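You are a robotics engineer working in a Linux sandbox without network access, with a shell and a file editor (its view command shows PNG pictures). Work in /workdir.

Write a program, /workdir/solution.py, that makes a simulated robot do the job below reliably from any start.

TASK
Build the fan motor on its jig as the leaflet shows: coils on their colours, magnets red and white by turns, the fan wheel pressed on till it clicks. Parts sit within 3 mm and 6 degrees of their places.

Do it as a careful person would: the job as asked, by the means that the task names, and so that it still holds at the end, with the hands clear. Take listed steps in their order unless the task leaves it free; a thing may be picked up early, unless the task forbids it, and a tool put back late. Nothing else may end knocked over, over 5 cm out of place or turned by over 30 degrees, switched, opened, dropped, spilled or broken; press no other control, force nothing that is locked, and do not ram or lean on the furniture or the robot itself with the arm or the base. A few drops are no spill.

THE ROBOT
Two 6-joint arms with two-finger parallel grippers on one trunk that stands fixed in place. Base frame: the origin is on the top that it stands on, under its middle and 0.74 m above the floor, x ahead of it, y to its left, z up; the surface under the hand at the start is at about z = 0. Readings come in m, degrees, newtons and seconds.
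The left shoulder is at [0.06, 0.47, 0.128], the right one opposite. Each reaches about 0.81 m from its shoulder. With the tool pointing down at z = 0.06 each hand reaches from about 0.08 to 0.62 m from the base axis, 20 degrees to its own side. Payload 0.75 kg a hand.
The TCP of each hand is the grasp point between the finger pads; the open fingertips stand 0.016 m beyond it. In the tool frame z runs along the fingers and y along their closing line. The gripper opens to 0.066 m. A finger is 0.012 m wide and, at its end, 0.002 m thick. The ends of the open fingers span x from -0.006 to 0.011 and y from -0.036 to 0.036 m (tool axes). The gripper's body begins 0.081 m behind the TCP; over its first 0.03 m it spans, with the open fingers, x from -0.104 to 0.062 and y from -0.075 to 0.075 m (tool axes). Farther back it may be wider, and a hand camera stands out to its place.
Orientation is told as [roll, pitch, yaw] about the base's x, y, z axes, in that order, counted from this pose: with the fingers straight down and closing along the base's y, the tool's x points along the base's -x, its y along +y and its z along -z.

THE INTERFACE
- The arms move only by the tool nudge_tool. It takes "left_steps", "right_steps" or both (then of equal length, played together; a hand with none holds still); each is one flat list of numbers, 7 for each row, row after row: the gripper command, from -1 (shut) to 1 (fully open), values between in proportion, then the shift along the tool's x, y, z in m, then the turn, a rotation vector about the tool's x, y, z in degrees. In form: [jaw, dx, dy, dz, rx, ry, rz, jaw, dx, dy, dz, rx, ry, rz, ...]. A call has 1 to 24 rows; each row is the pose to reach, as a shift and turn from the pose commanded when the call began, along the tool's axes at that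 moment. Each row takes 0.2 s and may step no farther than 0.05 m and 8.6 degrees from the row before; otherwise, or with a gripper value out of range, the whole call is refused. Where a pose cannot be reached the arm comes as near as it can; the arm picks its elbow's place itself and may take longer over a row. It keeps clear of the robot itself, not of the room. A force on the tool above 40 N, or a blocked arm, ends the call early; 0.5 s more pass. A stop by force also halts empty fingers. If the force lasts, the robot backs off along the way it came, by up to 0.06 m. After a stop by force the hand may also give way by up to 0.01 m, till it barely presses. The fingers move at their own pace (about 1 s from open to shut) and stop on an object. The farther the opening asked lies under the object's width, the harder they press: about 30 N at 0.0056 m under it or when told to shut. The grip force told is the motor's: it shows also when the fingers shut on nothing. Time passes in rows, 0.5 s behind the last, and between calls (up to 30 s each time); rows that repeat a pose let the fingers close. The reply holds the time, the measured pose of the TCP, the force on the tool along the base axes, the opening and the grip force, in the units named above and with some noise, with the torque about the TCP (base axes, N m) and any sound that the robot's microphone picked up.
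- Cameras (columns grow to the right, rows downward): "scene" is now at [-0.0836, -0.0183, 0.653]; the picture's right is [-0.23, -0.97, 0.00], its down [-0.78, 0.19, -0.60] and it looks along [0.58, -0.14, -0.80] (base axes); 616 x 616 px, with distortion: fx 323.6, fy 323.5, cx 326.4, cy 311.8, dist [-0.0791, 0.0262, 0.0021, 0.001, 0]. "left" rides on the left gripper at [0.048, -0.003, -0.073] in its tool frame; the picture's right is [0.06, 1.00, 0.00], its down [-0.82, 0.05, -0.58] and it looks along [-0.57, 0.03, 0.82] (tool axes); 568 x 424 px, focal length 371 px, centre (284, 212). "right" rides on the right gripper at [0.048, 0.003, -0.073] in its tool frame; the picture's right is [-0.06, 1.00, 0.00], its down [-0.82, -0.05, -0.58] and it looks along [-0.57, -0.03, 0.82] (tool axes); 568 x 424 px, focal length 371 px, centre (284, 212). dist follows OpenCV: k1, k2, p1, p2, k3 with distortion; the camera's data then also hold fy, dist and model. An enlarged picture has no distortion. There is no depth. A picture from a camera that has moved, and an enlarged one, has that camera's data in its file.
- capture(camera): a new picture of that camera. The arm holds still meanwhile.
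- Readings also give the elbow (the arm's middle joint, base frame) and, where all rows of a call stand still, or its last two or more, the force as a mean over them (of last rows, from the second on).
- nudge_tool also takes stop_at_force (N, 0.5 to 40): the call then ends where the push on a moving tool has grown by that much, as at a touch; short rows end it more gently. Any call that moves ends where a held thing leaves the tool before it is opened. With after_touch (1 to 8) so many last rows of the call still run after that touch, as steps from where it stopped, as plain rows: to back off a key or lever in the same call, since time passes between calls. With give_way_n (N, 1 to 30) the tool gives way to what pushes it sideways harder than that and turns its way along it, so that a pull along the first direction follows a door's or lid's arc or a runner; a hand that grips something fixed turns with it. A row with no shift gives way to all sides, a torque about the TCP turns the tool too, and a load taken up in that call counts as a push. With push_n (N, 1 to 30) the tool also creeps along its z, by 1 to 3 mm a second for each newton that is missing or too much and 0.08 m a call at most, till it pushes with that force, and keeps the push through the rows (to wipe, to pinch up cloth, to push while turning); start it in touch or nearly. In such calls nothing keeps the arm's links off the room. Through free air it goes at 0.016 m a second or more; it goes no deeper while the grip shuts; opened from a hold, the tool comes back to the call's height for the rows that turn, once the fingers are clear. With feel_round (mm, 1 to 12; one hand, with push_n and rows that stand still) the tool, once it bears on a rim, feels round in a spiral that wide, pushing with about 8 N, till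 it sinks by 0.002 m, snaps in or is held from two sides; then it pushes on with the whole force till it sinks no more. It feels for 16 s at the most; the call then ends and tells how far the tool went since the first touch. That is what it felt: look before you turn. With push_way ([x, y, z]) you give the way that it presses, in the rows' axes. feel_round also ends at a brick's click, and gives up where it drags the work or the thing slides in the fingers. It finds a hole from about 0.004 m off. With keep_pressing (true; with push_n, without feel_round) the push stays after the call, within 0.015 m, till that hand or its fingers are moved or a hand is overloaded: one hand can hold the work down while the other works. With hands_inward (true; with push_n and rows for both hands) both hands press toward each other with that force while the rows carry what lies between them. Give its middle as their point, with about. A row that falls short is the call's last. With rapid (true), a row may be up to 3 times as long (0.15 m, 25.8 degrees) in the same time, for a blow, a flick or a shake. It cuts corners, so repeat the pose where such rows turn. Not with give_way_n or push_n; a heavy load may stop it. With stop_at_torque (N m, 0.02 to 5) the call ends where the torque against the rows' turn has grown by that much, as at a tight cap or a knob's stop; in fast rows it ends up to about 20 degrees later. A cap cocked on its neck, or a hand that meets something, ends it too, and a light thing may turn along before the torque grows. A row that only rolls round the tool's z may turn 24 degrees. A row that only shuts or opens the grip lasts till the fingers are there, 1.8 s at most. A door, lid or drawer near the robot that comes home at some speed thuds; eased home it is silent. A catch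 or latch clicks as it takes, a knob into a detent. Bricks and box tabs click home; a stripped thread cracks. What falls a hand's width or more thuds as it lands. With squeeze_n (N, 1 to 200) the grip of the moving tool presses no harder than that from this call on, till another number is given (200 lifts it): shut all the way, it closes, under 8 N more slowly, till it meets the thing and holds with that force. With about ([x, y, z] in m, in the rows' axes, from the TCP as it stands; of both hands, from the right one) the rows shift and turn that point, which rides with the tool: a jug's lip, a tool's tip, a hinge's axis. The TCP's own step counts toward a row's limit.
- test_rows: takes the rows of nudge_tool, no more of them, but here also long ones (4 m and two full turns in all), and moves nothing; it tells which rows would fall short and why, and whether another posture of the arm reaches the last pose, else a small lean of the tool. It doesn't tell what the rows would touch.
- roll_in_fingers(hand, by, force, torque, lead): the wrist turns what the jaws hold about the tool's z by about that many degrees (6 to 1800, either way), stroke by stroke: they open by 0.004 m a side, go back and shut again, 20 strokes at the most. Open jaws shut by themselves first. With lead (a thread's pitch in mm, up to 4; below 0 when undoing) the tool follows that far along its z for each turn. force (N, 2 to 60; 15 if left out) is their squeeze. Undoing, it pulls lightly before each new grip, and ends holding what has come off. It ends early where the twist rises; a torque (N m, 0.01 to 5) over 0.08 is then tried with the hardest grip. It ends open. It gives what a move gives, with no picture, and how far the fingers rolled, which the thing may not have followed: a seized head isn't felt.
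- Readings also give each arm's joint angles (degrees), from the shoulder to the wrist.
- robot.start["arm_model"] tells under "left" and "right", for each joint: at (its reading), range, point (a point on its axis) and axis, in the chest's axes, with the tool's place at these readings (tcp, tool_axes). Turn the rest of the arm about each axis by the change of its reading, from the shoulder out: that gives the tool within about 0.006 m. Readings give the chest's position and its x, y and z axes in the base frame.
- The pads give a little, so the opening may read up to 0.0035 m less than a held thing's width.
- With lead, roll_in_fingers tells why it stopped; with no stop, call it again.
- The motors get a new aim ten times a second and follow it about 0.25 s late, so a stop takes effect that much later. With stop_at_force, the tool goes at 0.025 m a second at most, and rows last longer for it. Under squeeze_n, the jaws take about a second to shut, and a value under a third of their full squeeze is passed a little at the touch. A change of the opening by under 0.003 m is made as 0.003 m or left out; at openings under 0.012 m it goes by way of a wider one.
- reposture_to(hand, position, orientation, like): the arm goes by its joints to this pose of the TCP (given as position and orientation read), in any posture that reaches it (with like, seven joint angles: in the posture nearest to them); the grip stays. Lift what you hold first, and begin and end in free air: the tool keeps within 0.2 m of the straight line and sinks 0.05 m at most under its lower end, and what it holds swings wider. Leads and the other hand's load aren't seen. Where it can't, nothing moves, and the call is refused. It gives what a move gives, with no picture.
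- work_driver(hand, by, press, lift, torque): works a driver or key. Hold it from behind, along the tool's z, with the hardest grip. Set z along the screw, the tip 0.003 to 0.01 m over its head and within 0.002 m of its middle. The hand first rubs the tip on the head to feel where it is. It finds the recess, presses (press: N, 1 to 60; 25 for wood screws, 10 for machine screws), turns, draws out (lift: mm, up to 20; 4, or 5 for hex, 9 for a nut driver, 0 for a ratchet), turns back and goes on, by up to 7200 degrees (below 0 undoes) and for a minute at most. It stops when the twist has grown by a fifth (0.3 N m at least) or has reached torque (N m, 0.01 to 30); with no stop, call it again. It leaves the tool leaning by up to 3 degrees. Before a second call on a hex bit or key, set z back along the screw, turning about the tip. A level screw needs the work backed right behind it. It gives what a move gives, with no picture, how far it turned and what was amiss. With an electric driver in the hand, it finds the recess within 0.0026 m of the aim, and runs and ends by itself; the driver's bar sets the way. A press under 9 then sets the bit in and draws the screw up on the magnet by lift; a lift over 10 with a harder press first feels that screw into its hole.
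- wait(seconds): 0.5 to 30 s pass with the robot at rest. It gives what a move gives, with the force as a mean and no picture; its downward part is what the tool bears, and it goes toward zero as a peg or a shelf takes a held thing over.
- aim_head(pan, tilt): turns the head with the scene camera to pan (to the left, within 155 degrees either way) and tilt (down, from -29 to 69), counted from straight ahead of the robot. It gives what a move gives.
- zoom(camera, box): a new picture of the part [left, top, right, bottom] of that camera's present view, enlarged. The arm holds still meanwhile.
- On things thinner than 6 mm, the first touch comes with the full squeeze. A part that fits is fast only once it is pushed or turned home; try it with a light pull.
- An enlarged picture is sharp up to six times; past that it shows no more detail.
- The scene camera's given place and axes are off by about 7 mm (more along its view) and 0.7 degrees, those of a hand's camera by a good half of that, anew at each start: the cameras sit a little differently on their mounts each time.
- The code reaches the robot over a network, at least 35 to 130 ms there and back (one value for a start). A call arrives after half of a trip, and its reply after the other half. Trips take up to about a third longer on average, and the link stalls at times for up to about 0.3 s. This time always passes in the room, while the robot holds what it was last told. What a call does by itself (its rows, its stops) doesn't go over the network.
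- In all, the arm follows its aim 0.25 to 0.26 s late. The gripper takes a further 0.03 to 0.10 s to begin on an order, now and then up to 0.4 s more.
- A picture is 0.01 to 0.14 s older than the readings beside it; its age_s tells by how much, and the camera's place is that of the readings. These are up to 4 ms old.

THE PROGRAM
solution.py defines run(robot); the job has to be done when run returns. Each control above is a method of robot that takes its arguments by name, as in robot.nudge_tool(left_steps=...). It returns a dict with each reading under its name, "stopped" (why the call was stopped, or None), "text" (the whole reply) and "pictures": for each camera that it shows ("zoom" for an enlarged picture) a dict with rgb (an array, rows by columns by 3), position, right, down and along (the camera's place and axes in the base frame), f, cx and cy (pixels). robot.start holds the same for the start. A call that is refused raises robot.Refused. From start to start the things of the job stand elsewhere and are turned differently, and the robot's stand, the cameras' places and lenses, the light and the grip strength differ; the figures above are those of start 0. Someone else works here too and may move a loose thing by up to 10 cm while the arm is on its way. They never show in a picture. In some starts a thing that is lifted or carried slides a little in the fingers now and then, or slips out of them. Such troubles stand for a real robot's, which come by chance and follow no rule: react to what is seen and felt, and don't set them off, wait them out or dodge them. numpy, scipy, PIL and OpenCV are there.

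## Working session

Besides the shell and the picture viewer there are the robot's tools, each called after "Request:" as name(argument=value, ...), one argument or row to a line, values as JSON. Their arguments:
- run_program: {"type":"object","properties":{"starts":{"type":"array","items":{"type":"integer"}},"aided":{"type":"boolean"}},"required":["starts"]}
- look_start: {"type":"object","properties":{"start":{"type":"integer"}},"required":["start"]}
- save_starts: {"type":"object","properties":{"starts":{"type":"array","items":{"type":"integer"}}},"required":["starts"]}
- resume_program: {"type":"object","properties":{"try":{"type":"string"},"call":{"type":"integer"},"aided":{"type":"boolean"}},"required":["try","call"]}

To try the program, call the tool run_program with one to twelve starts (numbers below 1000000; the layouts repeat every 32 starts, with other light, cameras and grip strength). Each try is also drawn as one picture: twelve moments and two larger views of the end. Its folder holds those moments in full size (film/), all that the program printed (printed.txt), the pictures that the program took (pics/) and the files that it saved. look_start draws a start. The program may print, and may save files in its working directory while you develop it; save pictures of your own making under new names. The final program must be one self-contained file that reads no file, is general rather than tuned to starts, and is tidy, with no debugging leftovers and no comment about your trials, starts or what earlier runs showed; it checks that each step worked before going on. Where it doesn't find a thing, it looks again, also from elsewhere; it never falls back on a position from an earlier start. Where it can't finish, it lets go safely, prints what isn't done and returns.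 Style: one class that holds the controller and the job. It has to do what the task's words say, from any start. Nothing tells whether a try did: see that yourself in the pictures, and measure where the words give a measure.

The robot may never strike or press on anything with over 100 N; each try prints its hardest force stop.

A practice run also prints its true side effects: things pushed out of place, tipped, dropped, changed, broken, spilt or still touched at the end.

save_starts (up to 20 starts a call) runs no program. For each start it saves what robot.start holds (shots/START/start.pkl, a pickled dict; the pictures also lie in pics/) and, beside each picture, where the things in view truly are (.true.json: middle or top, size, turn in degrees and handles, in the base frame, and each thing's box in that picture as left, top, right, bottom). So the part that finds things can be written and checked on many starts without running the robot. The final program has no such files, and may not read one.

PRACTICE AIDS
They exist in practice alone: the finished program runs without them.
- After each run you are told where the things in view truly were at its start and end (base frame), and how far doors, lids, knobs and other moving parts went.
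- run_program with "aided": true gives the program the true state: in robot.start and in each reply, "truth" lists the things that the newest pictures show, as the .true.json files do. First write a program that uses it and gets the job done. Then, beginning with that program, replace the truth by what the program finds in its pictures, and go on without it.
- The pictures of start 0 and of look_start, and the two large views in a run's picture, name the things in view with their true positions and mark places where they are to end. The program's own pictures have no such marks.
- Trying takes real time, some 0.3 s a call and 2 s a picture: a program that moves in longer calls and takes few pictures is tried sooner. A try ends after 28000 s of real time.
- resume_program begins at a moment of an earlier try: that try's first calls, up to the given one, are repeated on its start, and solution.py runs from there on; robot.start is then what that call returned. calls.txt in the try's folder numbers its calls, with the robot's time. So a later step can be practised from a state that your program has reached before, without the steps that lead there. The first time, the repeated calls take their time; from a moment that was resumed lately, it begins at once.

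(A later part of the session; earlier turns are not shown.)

Request:
run_program(
  starts=[3],
  aided=true,
)

```text
start 3: the program ran to its end; ended at 153 s after 143 calls; force stops 0; side effects: none; picture: runs/013_start3/film.png
truly, at the start (base frame, m): stator board middle [0.387, 0.113, 0.017], turned 1.0 degrees; red coil middle [0.063, 0.065, 0.008], turned -155.0 degrees; yellow coil middle [0.198, 0.168, 0.008], turned -102.0 degrees; blue coil middle [0.259, 0.172, 0.008], turned 103.0 degrees; red coil middle [0.173, 0.239, 0.008], turned -67.0 degrees; yellow coil middle [0.384, 0.328, 0.008], turned -96.0 degrees; blue coil middle [0.111, 0.166, 0.008], turned -25.0 degrees; red coil middle [0.444, 0.282, 0.008], turned 9.0 degrees; yellow coil middle [0.256, 0.246, 0.008], turned 176.0 degrees; blue coil middle [0.346, 0.258, 0.008], turned -122.0 degrees; double row bearing middle [0.151, -0.054, 0.006], turned 70.0 degrees; rotor disc middle [0.121, -0.211, 0.014], turned -38.0 degrees; red magnet middle [0.095, -0.351, 0.007], turned 118.0 degrees; white magnet middle [0.217, -0.392, 0.007], turned -28.0 degrees; red magnet middle [0.165, -0.331, 0.007], turned 41.0 degrees; white magnet middle [0.255, -0.463, 0.007], turned 59.0 degrees
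truly, at the end (base frame, m): stator board middle [0.29, -0.05, 0.029], turned -90.0 degrees; red coil middle [0.31, -0.083, 0.025], turned -134.0 degrees; yellow coil middle [0.198, 0.168, 0.008], turned -102.0 degrees; blue coil middle [0.259, 0.172, 0.008], turned 103.0 degrees; red coil middle [0.253, -0.051, 0.025], turned -76.0 degrees; yellow coil middle [0.384, 0.328, 0.008], turned -96.0 degrees; blue coil middle [0.111, 0.166, 0.008], turned -25.0 degrees; red coil middle [0.31, -0.018, 0.025], turned 29.0 degrees; yellow coil middle [0.256, 0.246, 0.008], turned 176.0 degrees; blue coil middle [0.346, 0.258, 0.008], turned -122.0 degrees; double row bearing middle [0.151, -0.054, 0.006], turned 70.0 degrees; rotor disc middle [0.121, -0.211, 0.014], turned -38.0 degrees; red magnet middle [0.095, -0.351, 0.007], turned 118.0 degrees; white magnet middle [0.217, -0.392, 0.007], turned -28.0 degrees; red magnet middle [0.165, -0.331, 0.007], turned 41.0 degrees; white magnet middle [0.255, -0.463, 0.007], turned 59.0 degrees
0.1 -0.0]
#85    settle 3 [0.2 0.4 -1.8]
#86    lower [-0.2 0.2 1.6] F [-0.9, 0.4, 7.5]
#87    gap 25.5 -> 25.4
#90    lock locate_built stator board s0.97 n246 [0.1 0.1 0.1] [-0.1 -0.1 0.1]
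#90    lock seated red coil s0.95 n76 [-0.1 0.0 0.4] [-0.5 -0.3 -0.0]
#90 SEATED red coil
#90 PICK red coil right [68 63 0] cost 1.8 lean -10 pick 30 place 50 lift 0 t=77
#94    lock locate_loose red coil s0.95 n72 [-7.1 0.3 0.5] [-0.1 0.5 0.0]
#96    lock locate_loose red coil s0.82 n62 [-0.6 0.2 0.3] [0.4 0.0 0.0]
#100    settle 4 [0.4 -1.2 -1.5]
#101    gap 0.0 -> 19.1
#103    lock locate_held red coil s0.65 n39 [-0.1 -0.6 -0.3] [0.1 0.2 -0.0]
#107    lock locate_built stator board s0.95 n159 [0.1 0.2 -0.7] [-0.3 -0.1 0.2]
#107    lock locate_held red coil s0.76 n45 [-0.1 -0.1 0.3] [0.1 0.0 0.0]
#108    settle 1 [0.1 0.4 0.1]
#109    lock locate_built stator board s0.95 n161 [-0.2 0.1 -0.0] [-0.1 0.0 0.0]
#109    lock locate_held red coil s0.70 n40 [-0.2 -0.0 0.6] [1.1 0.0 0.0]
#112    settle 3 [-0.5 0.4 -1.1]
#113    lower [-0.6 0.5 1.8] F [1.1, 1.3, 8.1]
#114    gap 25.1 -> 25.4
#117    lock locate_built stator board s0.98 n207 [0.6 0.1 -0.0] [-0.0 0.0 0.2]
#117    lock seated red coil s0.96 n73 [-0.2 0.1 2.0] [0.6 -0.4 -0.0]
#117 SEATED red coil
#117 PICK red coil left [445 269 0] cost 0.4 lean 8 pick -40 place -20 lift 0 t=101
#121    lock locate_loose red coil s0.99 n79 [1.6 3.8 0.2] [-0.0 -0.1 0.0]
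#123    lock locate_loose red coil s0.88 n70 [0.2 0.1 0.0] [-0.8 -0.7 0.0]
#124    settle 1 [0.4 -0.7 1.2]
#125    gap 0.0 -> 19.9
#127    lock locate_held red coil s0.80 n53 [-0.9 -0.2 0.2] [-0.8 -0.8 -0.0]
#131    lock locate_built stator board s0.93 n103 [-0.7 -0.2 -0.0] [-0.0 -0.0 0.1]
#131    lock locate_held red coil s0.87 n57 [-0.1 0.0 0.2] [0.1 -0.2 -0.0]
#133    settle 2 [0.3 0.3 0.3]
#134    lock locate_built stator board s0.93 n84 [0.1 -0.1 0.4] [-0.0 -0.0 -0.0]
#134    lock locate_held red coil s0.83 n55 [0.0 -0.0 0.1] [-0.3 -0.2 -0.0]
#136    settle 2 [0.3 0.1 -1.1]
#137    lower [-0.2 -0.6 1.5] F [-0.8, -1.3, 6.7]
#138    gap 25.9 -> 25.7
#141    lock locate_built stator board s0.94 n168 [-0.1 -0.1 -0.1] [0.0 0.0 -0.1]
#141    lock seated red coil s0.93 n74 [-0.1 -0.2 0.4] [-0.4 -0.8 -0.0]
#141 SEATED red coil
left cal [-1.9 -0.1 0.1 3.2 -0.1 2.4 0.3 0.4] [8.0 -5.7 1.3 0.1 -0.3 -0.3] bias [0.10 -0.21 0.34 -0.02 0.04 -0.01]
right cal [-0.3 -0.1 0.3 -1.4 0.4 -1.7 0.1 0.8] [-4.3 -2.2 0.4 -0.9 0.5 -0.0] bias [0.07 -0.11 0.14 0.05 0.13 -0.05]
t=121 built 5
```

```bash
cd /workdir && cat build.sh && cat x.py && cat tail.py && wc -l src/*
```

```text
#!/bin/bash
# ./build.sh [dev [extra.py]]
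cd /workdir; cat src/[a-y]_*.py > solution.py
if [ "$1" = dev ]; then cat tail.py $2 >> solution.py; fi
python3 -m py_compile solution.py && wc -l solution.py
STEPS[:]=STEPS[:4]


# ================= development only
import pickle as _pk, time as _time, traceback as _tb
_LOG=[]; _B=FanMotorBuilder; _t0=_time.time(); _N=[0]
def _f(x,k=1e3,n=1): return '['+' '.join('%.*f'%(n,v*k) for v in np.ravel(x))+']'
def _say(*a): print('#%d'%_N[0],*a)
class _Robot:
    def __init__(s,r): s._r=r; s.start=r.start; s.Refused=r.Refused
    def __getattr__(s,name):
        def call(**k):
            r=getattr(s._r,name)(**k); _N[0]+=1
            extra=[l for l in r['text'].split('\n') if not l.startswith(('clock','left','right','chest','head'))] if name not in('capture','zoom') else []
            if extra or r.get('stopped'): _say('  TEXT',name,r.get('stopped'),extra)
            if 'truth' in r: s.truth=r['truth']
            s.last=r if 'left_force' in r else getattr(s,'last',None)
            return r
        return call
_view_of=view_of
def view_of(p):
    v=_view_of(p); v.rgb=np.asarray(p['rgb']); v.call=_N[0]; return v
_lock=lock; _JPG={}
def lock(view,model,expected,covariance,span,others=(),turns=(0,)):
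    r=_lock(view,model,expected,covariance,span,others,turns)
    name=lambda m:next((k for k,v in MODELS.items() if v is m),'fingers')
    if view.call not in _JPG: _JPG[view.call]=cv2.imencode('.png',view.rgb)[1]
    _LOG.append(dict(call=view.call,kind=name(model),VT=view.T.copy(),f=view.f,centre=view.centre,clear=np.packbits(view.clear),expected=expected,cov=covariance,span=span,turns=turns,T=r.T,score=r.score,
                     others=[(name(o.model),o.T) for o in others],who=_WHO[0],model=model if name(model)=='fingers' else None))
    d=difference(r.T,expected); _say('   lock',_WHO[0],name(model),'s%.2f n%d'%(r.score,r.count),_f(d[:3]),_f(d[3:],57.3))
    return r
_WHO=['']
def _wrap(name,after=None,before=None):
    f=getattr(_B,name)
    def g(s,*a,**k):
        if before: before(s,*a,**k)
        old=_WHO[0]; _WHO[0]=name if name!='locate' else old; n=_N[0]
        try: r=f(s,*a,**k)
        finally: _WHO[0]=old
        if after: after(s,r,_N[0]-n,*a,**k)
        return r
    setattr(_B,name,g)
for _n in('locate_loose','locate_built','locate_held','calibrate_camera'): _wrap(_n)
_wrap('survey',lambda s,r,n,*a,**k:_say('survey missing',r,[(t.kind,_f(t.T[:2,3],n=0),int(yaw_of(t.T))) for t in s.built[:1]+s.loose]))
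_wrap('settle',lambda s,r,n,arm,goal,*a,**k:_say('   settle',n,_f(s.miss(arm,goal))))
_wrap('move',lambda s,r,n,arm,goal,*a,**k:k.get('free',True) or _say('   lower',_f(s.miss(arm,goal)),'F',s.robot.last[arm.side+'_force']))
_wrap('open_to',lambda s,r,n,arm,o:_say('   gap %.1f -> %.1f'%(o*1e3,arm.gap*1e3)))
_wrap('pick',before=lambda s,p:_say('PICK',p.part.kind,p.arm.side,_f(p.part.T[:3,3],n=0),'cost %.1f lean %d pick %d place %d lift %.0f t=%d'%(p.cost,p.lean,p.pick,p.place,p.lift*1e3,_time.time()-_t0)))
_wrap('seated',lambda s,r,n,arm,part,*a:_say('SEATED' if r else 'NOT SEATED',part.kind))
def run(robot):
    b=_B(_Robot(robot))
    try: b.build()
    except Exception: print(_tb.format_exc()[-900:])
    finally:
        _pk.dump((_LOG,_JPG),open('log.pkl','wb'))
        for a in b.arms: print(a.side,'cal',_f(a.calibration[:8],1),_f(a.calibration[8:14]),'bias',_f(a.bias,1,2))
        print('t=%d'%(_time.time()-_t0),'built',len(b.built))
  158 src/a_geometry.py
  197 src/b_vision.py
  157 src/c_parts.py
  150 src/d_motion.py
  127 src/e_look.py
   61 src/f_plan.py
  113 src/g_job.py
  963 total
```

```bash
cd /workdir && cat src/a_geometry.py src/b_vision.py src/c_parts.py
```

```text
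"""Builds the fan motor on its jig, step by step as the leaflet shows.

Every part is found by fitting a model of its edges to the camera pictures. The same fits
calibrate each arm as it works, and a friction model lets the soft joints settle on a pose.
Lengths are in metres, angles in degrees, poses are 4 x 4 matrices in the base frame.
"""
from types import SimpleNamespace as NS

import cv2
import numpy as np
from numpy.linalg import inv, norm
from scipy.spatial.transform import Rotation

# ---------------------------------------------------------------- geometry

UP = np.array([0.0, 0.0, 1.0])
FINGERS_DOWN = np.diag([-1.0, 1.0, -1.0])


def rot_x(angle):
    c, s = np.cos(np.radians(angle)), np.sin(np.radians(angle))
    return np.array([[1, 0, 0], [0, c, -s], [0, s, c]])


def rot_y(angle):
    c, s = np.cos(np.radians(angle)), np.sin(np.radians(angle))
    return np.array([[c, 0, s], [0, 1, 0], [-s, 0, c]])


def rot_z(angle):
    c, s = np.cos(np.radians(angle)), np.sin(np.radians(angle))
    return np.array([[c, -s, 0], [s, c, 0], [0, 0, 1]])


def pose(place=(0, 0, 0), axes=np.eye(3)):
    T = np.eye(4)
    T[:3, :3], T[:3, 3] = axes, place
    return T


def upright(x, y, z=0.0, yaw=0.0):
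    return pose((x, y, z), rot_z(yaw))


def shifted(T, by):
    return pose(T[:3, 3] + by, T[:3, :3])


def apply(T, points):
    return np.asarray(points, float) @ T[:3, :3].T + T[:3, 3]


def difference(A, B):
    """Shift and rotation vector (radians) that take pose B to pose A."""
    return np.r_[A[:3, 3] - B[:3, 3], Rotation.from_matrix(A[:3, :3] @ B[:3, :3].T).as_rotvec()]


def changed(T, step):
    """The inverse of difference()."""
    return pose(T[:3, 3] + step[:3], Rotation.from_rotvec(step[3:]).as_matrix() @ T[:3, :3])


def direction(angle):
    return rot_z(angle)[:, 0]


def bearing_of(vector):
    return np.degrees(np.arctan2(vector[1], vector[0]))


def yaw_of(T):
    return bearing_of(T[:3, 0])


def tilt_of(T):
    return np.degrees(np.arccos(np.clip(T[2, 2], -1, 1)))


def wrapped(angle, period=360.0):
    return (angle + period / 2) % period - period / 2


def apart(A, B):
    """Level distance between two poses."""
    return norm(A[:2, 3] - B[:2, 3])


def tool_axes(heading, lean):
    """Fingers down, the camera looking along the heading, the fingertips leaning that way."""
    return rot_z(heading) @ rot_y(-lean) @ FINGERS_DOWN


# ---------------------------------------------------------------- the arms

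SHOULDER = {"left": np.array([0.06, 0.47, 0.128]), "right": np.array([0.06, -0.47, 0.128])}
UPPER_ARM, ELBOW_OFFSET, FOREARM, HAND = 0.30585, 11.227, 0.3, 0.19974
MAX_GAP = 0.066
TIP = np.array([0.0042, 0.0, 0.016])      # between the fingertips, in the tool frame
SAG = np.array([0, -1.5, -2.7, -2.0, -2.0, 0])      # degrees of command per unit of load()
FRICTION = np.array([0.27, 0.72, 0.45, 0.05, 0.05, 0.25])       # degrees of command that it takes up
DEAD_ZONE = np.array([0.04, 0.08, 0.1, 0.05, 0.05, 0.1])
PICK_ROOM, RELEASE_ROOM = 0.012, 0.005      # by how much the fingers stand wider than the part
# An arm's calibration: joint offsets, flex of two joints, base shift, tool shift and turn.
CALIBRATION_SIGMA = np.r_[1.2, 0.8, 1.0, 3.0, 2.5, 2.5, 1.0, 1.5,
                          0.012, 0.012, 0.003, [0.0008] * 3, [0.25] * 3]


def forward(side, q):
    """Tool pose at the joint angles: waist, shoulder, elbow, roll, pitch, twist."""
    waist = rot_z(q[0])
    forearm = waist @ rot_y(q[1] + q[2] - 90)
    axes = forearm @ rot_x(q[3]) @ rot_y(q[4]) @ rot_x(q[5]) @ rot_y(90)
    elbow = SHOULDER[side] + UPPER_ARM * waist @ rot_y(q[1] + ELBOW_OFFSET)[:, 2]
    return pose(elbow + FOREARM * forearm[:, 0] + HAND * axes[:, 2], axes)


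def inverse(side, T):
    """Joint angles for a tool pose; beyond its reach the arm is stretched toward it."""
    wrist = T[:3, 3] - HAND * T[:3, 2] - SHOULDER[side]
    cos = (wrist @ wrist - UPPER_ARM ** 2 - FOREARM ** 2) / (2 * UPPER_ARM * FOREARM)
    bend = np.arccos(np.clip(cos, -1, 1))
    slant = np.arctan2(norm(wrist[:2]), wrist[2]) - np.arctan2(
        FOREARM * np.sin(bend), UPPER_ARM + FOREARM * np.cos(bend))
    q = [bearing_of(wrist), np.degrees(slant) - ELBOW_OFFSET, np.degrees(bend) + ELBOW_OFFSET]
    M = (rot_z(q[0]) @ rot_y(q[1] + q[2] - 90)).T @ T[:3, :3] @ rot_y(-90)
    return np.r_[q, np.degrees([np.arctan2(M[1, 0], -M[2, 0]), np.arccos(np.clip(M[0, 0], -1, 1)),
                                np.arctan2(M[0, 1], M[0, 2])])]


def load(q):
    """Gravity's torque on each joint, in kg m."""
    forearm = rot_y(q[1] + q[2] - 90)
    rolled = forearm @ rot_x(q[3])
    hand = np.cross(0.07 * (rolled @ rot_y(q[4]))[:, 0], -UP)
    elbow = 1.05 * FOREARM * forearm[0, 0] + hand[1]
    shoulder = elbow + 1.9 * UPPER_ARM * np.sin(np.radians(q[1] + ELBOW_OFFSET))
    return np.array([0, shoulder, elbow, hand @ forearm[:, 0], hand @ rolled[:, 1], 0])


def joint_errors(calibration, q):
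    return calibration[:6] + np.r_[0, calibration[6:8], 0, 0, 0] * load(q)


def tool_error(calibration):
    return changed(np.eye(4), np.r_[calibration[11:14], np.radians(calibration[14:])])


def true_pose(side, calibration, q):
    """Where the tool really is when the joints read q."""
    T = forward(side, q + joint_errors(calibration, q)) @ tool_error(calibration)
    return shifted(T, calibration[8:11])


def joints_for(side, calibration, T):
    """The inverse of true_pose()."""
    q = inverse(side, shifted(T, -calibration[8:11]) @ inv(tool_error(calibration)))
    return q - joint_errors(calibration, q - calibration[:6])



# ---------------------------------------------------------------- seeing

# How the colour changes on crossing an edge inward; "any" takes every change.
CUES = {"red": (1, -.5, -.5), "yellow": (.5, .5, -1), "blue": (-.5, -.5, 1),
        "green": (-.5, 1, -.5), "orange": (1, 0, -1), "white": (.33, .33, .33),
        "dark": (-.33, -.33, -.33), "red on green": (.7, -.7, 0),
        "yellow on green": (.7, 0, -.7), "blue on green": (0, -.7, .7), "any": (0, 0, 0)}
HUES = {"red": 0, "orange": 18, "yellow": 46, "green": 140, "blue": 220}
# An edge point: its place, its tangent, the way inward, its cue, its weight, and whether it
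# shows only on the side near the camera (1), only on the far side (-1) or all round (0).
PLACE, TANGENT, INWARD, CUE, WEIGHT, SIDE = slice(0, 3), slice(3, 6), slice(6, 9), slice(9, 12), 12, 13
FAINT = 2.0     # an edge of this many grey levels a pixel counts half


def circle(radius, z, cue, count, at=(0, 0), side=0, weight=1.0):
    out = np.array([direction(360 * (k + 0.5) / count) for k in range(count)])
    return np.c_[radius * out + (at[0], at[1], z), np.cross(UP, out), -out,
                 np.tile(CUES[cue] + (weight, side), (count, 1))]


def line(start, end, inward, cue, count, side=0, weight=1.0):
    span = np.subtract(end, start)
    return np.c_[start + np.linspace(0.08, 0.92, count)[:, None] * span,
                 np.tile(np.r_[span / norm(span), inward, CUES[cue], weight, side], (count, 1))]


def rectangle(half_x, half_y, z, cue, count, side=0):
    corners = np.array([(1, -1, 1), (1, 1, 1), (-1, 1, 1), (-1, -1, 1)]) * (half_x, half_y, z)
    return np.vstack([line(corners[k], corners[(k + 1) % 4], -direction(90 * k), cue, count, side)
                      for k in range(4)])


def camera_pose(picture):
    u, _, vt = np.linalg.svd(np.transpose([picture["right"], picture["down"], picture["along"]]))
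    return pose(picture["position"], u @ vt)


def view_of(picture):
    image = cv2.GaussianBlur(np.asarray(picture["rgb"], np.float32), (0, 0), 0.7)
    clear = np.zeros(image.shape[:2], np.uint8)
    clear[3:-3, 3:-3] = 1
    return NS(T=camera_pose(picture), image=image, clear=clear, f=picture["f"],
              centre=np.array([picture["cx"], picture["cy"]]) - 0.5)


def project(view, points):
    seen = apply(inv(view.T), points)
    return view.centre + view.f * seen[..., :2] / np.maximum(seen[..., 2:], 1e-3)


def sample(image, pixels, blend=cv2.INTER_LINEAR):
    return cv2.remap(image, np.asarray(pixels, np.float32), None, blend)


def in_picture(view, points):
    return sample(view.clear, project(view, points)[None], cv2.INTER_NEAREST)[0] > 0


def hidden(points, eye, solids):
    """Which points lie behind one of the upright cylinders (x, y, radius, bottom, top)."""
    result, ray = np.zeros(len(points), bool), eye - points + 1e-9
    for x, y, radius, bottom, top in solids:
        ends = np.sort((np.array([bottom, top]) - points[:, 2:]) / ray[:, 2:]).clip(0, 1)
        start = points[:, :2] - (x, y)
        nearest = (-(start * ray[:, :2]).sum(1) / (ray[:, :2] ** 2).sum(1)).clip(*ends.T)
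        result |= (np.diff(ends)[:, 0] > 1e-4) & (
            norm(start + nearest[:, None] * ray[:, :2], axis=1) < radius)
    return result


def exposed(view, model, T, others=()):
    """The edges that face the camera and that neither the thing itself nor others hide."""
    edges, eye = model.edges, view.T[:3, 3]
    ray = apply(inv(T), eye) - edges[:, PLACE]
    near = -(ray * edges[:, INWARD]).sum(1) / norm(ray, axis=1)
    keep = (edges[:, SIDE] == 0) | (edges[:, SIDE] * near > 0.03)
    for thing in [NS(T=T, model=model), *others]:
        local = inv(thing.T)
        keep &= ~hidden(apply(local @ T, edges[:, PLACE]), apply(local, eye), thing.model.solids)
    return edges[keep]


def find_edges(view, edges, T, reach):
    """Looks across each edge, within reach pixels: the pixel found, the normal, the strength."""
    pixels = project(view, apply(T, edges[:, PLACE]))
    along, inward = (project(view, apply(T, edges[:, PLACE] + 1e-4 * edges[:, way])) - pixels
                     for way in (TANGENT, INWARD))
    along /= norm(along, axis=1, keepdims=True) + 1e-12
    normal = along[:, ::-1] * (-1, 1)
    normal *= np.where((inward * normal).sum(1) < 0, -1, 1)[:, None]
    steps = np.arange(-reach - 1.5, reach + 1.6, 0.5)
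    across = pixels[:, None] + steps[:, None] * normal[:, None]
    profile = sum(sample(view.image, across + k * along[:, None]) for k in (-1.5, 0, 1.5)) / 3
    slope, steps = (profile[:, 4:] - profile[:, :-4]) / 2, steps[3:-3]
    slope = np.where(edges[:, CUE].any(1)[:, None], (slope * edges[:, None, CUE]).sum(2),
                     norm(slope, axis=2) / 3 ** 0.5)
    before, here, after = slope[:, :-2], slope[:, 1:-1], slope[:, 2:]
    peaks = ((here >= before) & (here > after)) * here.clip(0)
    best = np.arange(len(edges)), (peaks * np.exp(-0.8 * (steps / reach) ** 2)).argmax(1)
    bend = np.minimum(before - 2 * here + after, -1e-6)
    offset = (steps + (0.25 * (before - after) / bend).clip(-0.5, 0.5))[best]
    return pixels + offset[:, None] * normal, normal, peaks[best] ** 2 / (peaks[best] ** 2 + FAINT ** 2)


def spread(level, height, tilt, turn):
    """Covariance of a pose from its standard deviations."""
    return np.diag(np.r_[level, level, height, np.radians([tilt, tilt, turn])] ** 2)


def fit(view, model, start, expected, covariance, others=(), reaches=(8, 5, 3, 2)):
    """The pose that lays the model's edges on the picture's, and the share of them that match."""
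    T, prior = start, inv(covariance)
    for reach in reaches:
        edges = exposed(view, model, T, others)
        edges = edges[in_picture(view, apply(T, edges[:, PLACE]))] if len(edges) else edges
        if len(edges) < 12:
            return NS(T=expected, covariance=covariance, score=0.0, count=0.0)
        found, normal, strength = find_edges(view, edges, T, reach)
        strength *= edges[:, WEIGHT]
        for tolerance in np.maximum(0.5, reach / np.array([2, 4, 8, 16])):
            points = apply(T, edges[:, PLACE])
            seen = apply(inv(view.T), points)
            miss = ((found - project(view, points)) * normal).sum(1)
            slope = np.c_[normal, -(normal * seen[:, :2]).sum(1) / seen[:, 2]]
            slope = (slope * view.f / seen[:, 2:]) @ view.T[:3, :3].T
            slope = np.c_[slope, np.cross(points - T[:3, 3], slope)]
            weight = strength / (1 + (miss / tolerance) ** 2) / max(1, reach / 3)
            information = prior + slope.T @ (slope * weight[:, None])
            pull = slope.T @ (weight * miss) - prior @ difference(T, expected)
            T = changed(T, np.linalg.solve(information, pull))
    count = strength[abs(miss) < 1].sum()
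    return NS(T=T, covariance=inv(information), score=count / edges[:, WEIGHT].sum(), count=count)


def search(view, model, T, span, cell, turns=(0,), others=(), count=1):
    """The best poses of a model within a level span round T, seen as from straight above."""
    z = apply(T, (0, 0, model.level))[2]
    half, margin = round(span / cell), round((model.radius + 0.03) / cell)
    steps = cell * np.arange(-half - margin, half + margin + 1)
    pixels = project(view, np.dstack(np.broadcast_arrays(T[0, 3] + steps, T[1, 3] + steps[:, None], z)))
    flat = cv2.GaussianBlur(sample(view.image, pixels), (0, 0), 1.0)
    slope = (cv2.Sobel(flat, -1, 1, 0) + 1j * cv2.Sobel(flat, -1, 0, 1)) / (8 * FAINT)
    slope *= cv2.erode(sample(view.clear, pixels, cv2.INTER_NEAREST), np.ones((5, 5)))[..., None]
    fields = {}
    for cue in map(tuple, np.unique(model.edges[:, CUE], axis=0)):
        field = slope @ np.float32(cue) if any(cue) else (slope ** 2).mean(2)
        fields[cue] = field / (abs(field) + 1)
    size, eye = 2 * half + 1, view.T[:3, 3]
    scores = np.zeros((len(turns), size, size), np.float32)
    for score, turn in zip(scores, turns):
        turned = T @ upright(0, 0, yaw=turn)
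        edges = exposed(view, model, turned, others)
        ray = apply(turned, edges[:, PLACE]) - eye
        spots = (eye + ray * (z - eye[2]) / ray[:, 2:] - T[:3, 3])[:, :2] / cell + margin
        for (i, j), edge in zip(np.round(spots).astype(int).clip(0, 2 * margin), edges):
            way = complex(*(turned[:2, :3] @ edge[INWARD]) * (1, -1)) ** (1 if edge[CUE].any() else 2)
            score += (fields[tuple(edge[CUE])][j:j + size, i:i + size] * way).real * float(edge[WEIGHT])
        score /= max(edges[:, WEIGHT].sum(), 1)
    best, found = scores.max(0), []
    for _ in range(count):
        j, i = np.unravel_index(best.argmax(), best.shape)
        turned = T @ upright(0, 0, yaw=turns[scores[:, j, i].argmax()])
        found.append(NS(T=shifted(turned, cell * np.array([i - half, j - half, 0])), score=best[j, i]))
        cv2.circle(best, (int(i), int(j)), round(1.5 * model.radius / cell), -1, -1)
    return found


def colour_of(view, points):
    """The name of the colour that the picture shows at most of these points."""
    shown = in_picture(view, points)
    if not shown.any():
        return None
    rgb = np.median(sample(view.image, project(view, points[shown])[None])[0], axis=0)
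    hue, saturation, _ = cv2.cvtColor(np.float32([[rgb / 255]]), cv2.COLOR_RGB2HSV)[0, 0]
    return "grey" if saturation < 0.4 else min(HUES, key=lambda name: abs(wrapped(HUES[name] - hue)))


def lock(view, model, expected, covariance, span, others=(), turns=(0,)):
    """The best fit near an expected pose, tried from several heights and tilts."""
    distance = norm(view.T[:3, 3] - expected[:3, 3])
    cell = max(2 * distance / view.f, model.radius / 50)
    draws = np.random.default_rng(0).multivariate_normal(np.zeros(6), covariance, 8)
    draws[0], draws[:, :2] = 0, 0
    best = NS(T=expected, score=0.0, count=0.0, rank=-1.0)
    for draw in draws:
        for hit in search(view, model, changed(expected, draw), span, cell, turns, others, 2 if model.small else 1):
            result = fit(view, model, hit.T, expected, covariance, others,
                         (6, 4, 3, 2) if model.small else (14, 10, 7, 5, 3, 2))
            result.rank = result.score - 3 * apart(result.T, expected)
            if model.small and colour_of(view, apply(result.T, model.patch)) != model.colour:
                continue
            best = max(best, result, key=lambda candidate: candidate.rank)
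        if best.score > 0.75:
            break
    return best


# ---------------------------------------------------------------- the parts

PEGS = [0.038 * direction(180 + 40 * k) for k in range(9)]
PEG_COLOURS = ["red", "yellow", "blue"] * 3
POCKETS = [0.038 * direction(30 + 60 * k) for k in range(6)]
POCKET_COLOURS = ["red", "white"] * 3
PINS = [(-0.047, -0.047), (-0.047, 0.047)]
JIG_TOP, BOARD_TOP, BOSS_TOP = 0.010, 0.005, 0.0218


def part_model(edges, solids, radius, level, colour, patch, grip=(0, 0), period=0):
    """A part standing on z = 0.

    level: the height of its plainest edges; patch: (radius, height) of a ring in its colour;
    grip: (width, height) for the fingertips; period: the turn after which it looks the same.
    """
    edges = np.vstack(edges)
    return NS(edges=edges, solids=solids, radius=radius, height=edges[:, 2].max(), level=level,
              colour=colour, patch=circle(*patch, "any", 24)[:, PLACE], width=grip[0], grip=grip[1],
              period=period, small=radius < 0.02)


def coil(colour):
    return part_model(
        [circle(0.0104, 0.0156, colour, 48, side=-1), circle(0.0104, 0.0148, colour, 48, side=1, weight=0.5),
         circle(0.0049, 0.0158, "dark", 24), circle(0.0104, 0.0004, colour, 48, side=1)],
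        [(0, 0, 0.0098, 0.0008, 0.0145)], 0.0104, 0.016, colour, (0.0078, 0.016), (0.0208, 0.007))


def magnet(colour):
    return part_model(
        [circle(0.01, 0.014, colour, 48, side=-1), circle(0.01, 0.014, colour, 48, side=1, weight=0.5),
         circle(0.01, 0.00145, colour, 48, side=1)],
        [(0, 0, 0.0095, 0.002, 0.0135)], 0.01, 0.014, colour.replace("white", "grey"),
        (0.0082, 0.014), (0.02, 0.006))


def bearing():
    return part_model(
        [circle(0.00973, 0.012, "dark", 48), circle(0.00577, 0.012, "white", 32),
         circle(0.00473, 0.012, "dark", 24), circle(0.011, 0.0114, "any", 48, weight=0.5),
         circle(0.011, 0.0004, "any", 48, side=1, weight=0.5)],
        [(0, 0, 0.0105, 0.001, 0.011)], 0.011, 0.012, "grey", (0.0103, 0.012), (0.022, 0.004))


def board():
    edges = [rectangle(0.056, 0.056, BOARD_TOP, "green", 24, -1), rectangle(0.056, 0.056, 0, "green", 24, 1),
             circle(0.0079, BOSS_TOP, "any", 24, weight=0.5), circle(0.003, 0.0345, "any", 12, weight=0.5)]
    edges += [circle(0.00355, BOARD_TOP, "dark", 16, hole) for hole in PINS]
    for peg, colour in zip(PEGS, PEG_COLOURS):
        edges += [circle(0.0075, 0.0051, colour + " on green", 24, peg),
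                  circle(0.0033, 0.0204, "any", 12, peg, weight=0.5)]
    solids = [(x, y, 0.0048, BOARD_TOP, 0.0194) for x, y, _ in PEGS]
    solids += [(0, 0, 0.0078, BOARD_TOP, 0.0208), (0, 0, 0.0042, BOARD_TOP, 0.0335),
               (0.045, 0.045, 0.011, BOARD_TOP, 0.013), (0, 0, 0.055, 0.0005, 0.0045)]
    return part_model(edges, solids, 0.076, BOARD_TOP, "green", (0.02, BOARD_TOP), (0.0158, 0.010), 360)


def rotor():
    edges = [circle(0.052, 0.007, "white", 72, side=-1), circle(0.052, 0.007, "any", 72, side=1, weight=0.5),
             circle(0.0137, 0.0274, "any", 32), circle(0.015, 0.0258, "any", 32, side=1, weight=0.5)]
    edges += [circle(0.01054, 0.007, "dark", 24, pocket) for pocket in POCKETS]
    return part_model(edges, [(0, 0, 0.0148, 0.007, 0.0252), (0, 0, 0.0515, 0, 0.0065)],
                      0.052, 0.007, "grey", (0.022, 0.007), (0.03, 0.015), 60)


def fan():
    edges = [circle(0.052, 0.0021, "orange", 72, side=-1), circle(0.052, 0.001, "orange", 72, side=1),
             circle(0.0165, 0.025, "any", 48)]
    for angle in range(-5, 355, 40):
        root, tip = 0.0356 * direction(angle - 15) + 0.0145 * UP, 0.05 * direction(angle) + 0.0145 * UP
        across = np.cross(UP, tip - root) / norm(tip - root)
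        edges += [line(root - 0.001 * way, tip - 0.001 * way, way, "white", 4, weight=0.5)
                  for way in (across, -across)]
    return part_model(edges, [(0, 0, 0.0183, 0.002, 0.023), (0, 0, 0.0515, 0.0013, 0.0018)],
                      0.052, 0.002, "orange", (0.012, 0.025), (0.037, 0.013), 40)


def jig():
    foot = rectangle(0.068, 0.085, 0, "dark", 30, 1)
    unlettered = (foot[:, 0] > -0.067) | (abs(foot[:, 1]) > 0.04)
    edges = [rectangle(0.068, 0.085, 0.0094, "dark", 30, -1), foot[unlettered]]
    for screw in ((x, y) for x in (-0.059, 0.059) for y in (-0.076, 0.076)):
        edges += [circle(0.0039, 0.0118, "white", 16, screw), circle(0.00175, 0.0118, "dark", 8, screw)]
    edges += [circle(0.0016, 0.0215, "any", 8, pin) for pin in PINS]
    solids = [(x, y, 0.003, JIG_TOP, 0.019) for x, y in PINS] + [(0, 0, 0.066, 0.001, 0.009)]
    solids += [(x, y, 0.028, 0.001, 0.009) for x in (-0.039, 0.039) for y in (-0.056, 0.056)]
    return part_model(edges, solids, 0.109, JIG_TOP, "grey", (0.03, JIG_TOP), period=360)


MODELS = {"jig": jig(), "stator board": board(), "rotor disc": rotor(), "fan wheel": fan(),
          "red coil": coil("red"), "yellow coil": coil("yellow"), "blue coil": coil("blue"),
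          "red magnet": magnet("red"), "white magnet": magnet("white"), "bearing": bearing()}

# The leaflet's steps: the part, what it goes on, its seat there, and how deep it slides in.
STEPS = [NS(kind="stator board", base="jig", seat=upright(0, 0, JIG_TOP), depth=0.0115)]
STEPS += [NS(kind=f"{colour} coil", base="stator board", seat=pose(peg + BOARD_TOP * UP), depth=0.0154)
          for colour in ("red", "yellow", "blue") for peg, ring in zip(PEGS, PEG_COLOURS) if ring == colour]
STEPS += [NS(kind="bearing", base="stator board", seat=upright(0, 0, BOSS_TOP), depth=0.0127),
          NS(kind="rotor disc", base="stator board", seat=upright(0, 0, 0.023), depth=0.0115)]
STEPS += [NS(kind=f"{colour} magnet", base="rotor disc", seat=pose(pocket + 0.003 * UP), depth=0.004)
          for colour in ("red", "white") for pocket, wanted in zip(POCKETS, POCKET_COLOURS) if wanted == colour]
STEPS += [NS(kind="fan wheel", base="rotor disc", seat=upright(0, 0, 0.018), depth=0.009)]


# ---------------------------------------------------------------- the hand

# Cuts through a finger, in the tool frame: z, least and greatest x, inner and outer face.
FINGER = np.array([(0.0170, -0.0002, 0.0095, 0.0000, 0.0019), (-0.0120, -0.0108, 0.0155, 0.0029, 0.0142),
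                   (-0.0300, -0.0174, 0.0192, 0.0047, 0.0218), (-0.0600, -0.0290, 0.0255, 0.0078, 0.0345)])
BODY = np.array([(x, sign * y, z) for x, y in ((-0.104, 0), (-0.104, 0.03), (-0.04, 0.075), (0.03, 0.075),
                                               (0.062, 0.03), (0.062, 0))
                 for sign in (-1, 1) for z in (-0.081, -0.14)])
# The robot's own parts, as upright cylinders: x, y, radius, top.
ROBOT = np.array([(0, 0, 0.06, 0.02), (0, 0, 0.035, 1.0)] + [
    (x, y, radius, top) for x, y, _ in SHOULDER.values()
    for radius, top in ((0.105, 0.012), (0.068, 0.09), (0.05, 0.3))])


def finger_points(gap, sign, heights):
    """Points round one finger at these places along the tool's z."""
    points = []
    for z in heights:
        least, greatest, inner, outer = (np.interp(-z, -FINGER[:, 0], FINGER[:, k]) for k in range(1, 5))
        points += [(x, sign * (gap / 2 + y), z) for x in np.linspace(least, greatest, 4) for y in (inner, outer)]
    return np.array(points)


def hand_points(gap):
    heights = (0.017, 0.013, 0.009, 0.004, -0.002, -0.012, -0.03, -0.06)
    return np.vstack([BODY, finger_points(gap, -1, heights), finger_points(gap, 1, heights)])


def fingers(gap):
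    """The fingers' outline as the hand camera sees it."""
    edges = []
    for sign in (-1, 1):
        near, far, back, outer, flank = np.array(
            [(0.00946, 0.00004, 0.01728), (-0.00017, -0.00017, 0.01679), (-0.0174, 0.00471, -0.03),
             (0.00946, 0.00189, 0.01728), (0.01549, 0.01419, -0.012)]) * (1, sign, 1) + (0, sign * gap / 2, 0)
        edges += [line(near, far, (0, sign, 0), "dark", 12), line(far, back, (0, sign, 0), "dark", 20),
                  line(outer, flank, (-1, 0, 0), "dark", 20)]
    return NS(edges=np.vstack(edges), solids=[], radius=0.05, level=0.017, colour=None, small=False)


def clearance(points, cylinders):
    """The least distance from the points to upright cylinders (x, y, radius, top)."""
    beside = norm(points[:, None, :2] - cylinders[:, :2], axis=2) - cylinders[:, 2]
    return np.maximum(beside, points[:, 2:] - cylinders[:, 3]).min()


def grip_pose(model, T, heading, lean):
    """The tool pose that has the fingertips at the part's grip."""
    axes = tool_axes(heading, lean)
    return pose(apply(T, model.grip * UP) - axes @ TIP, axes)
```

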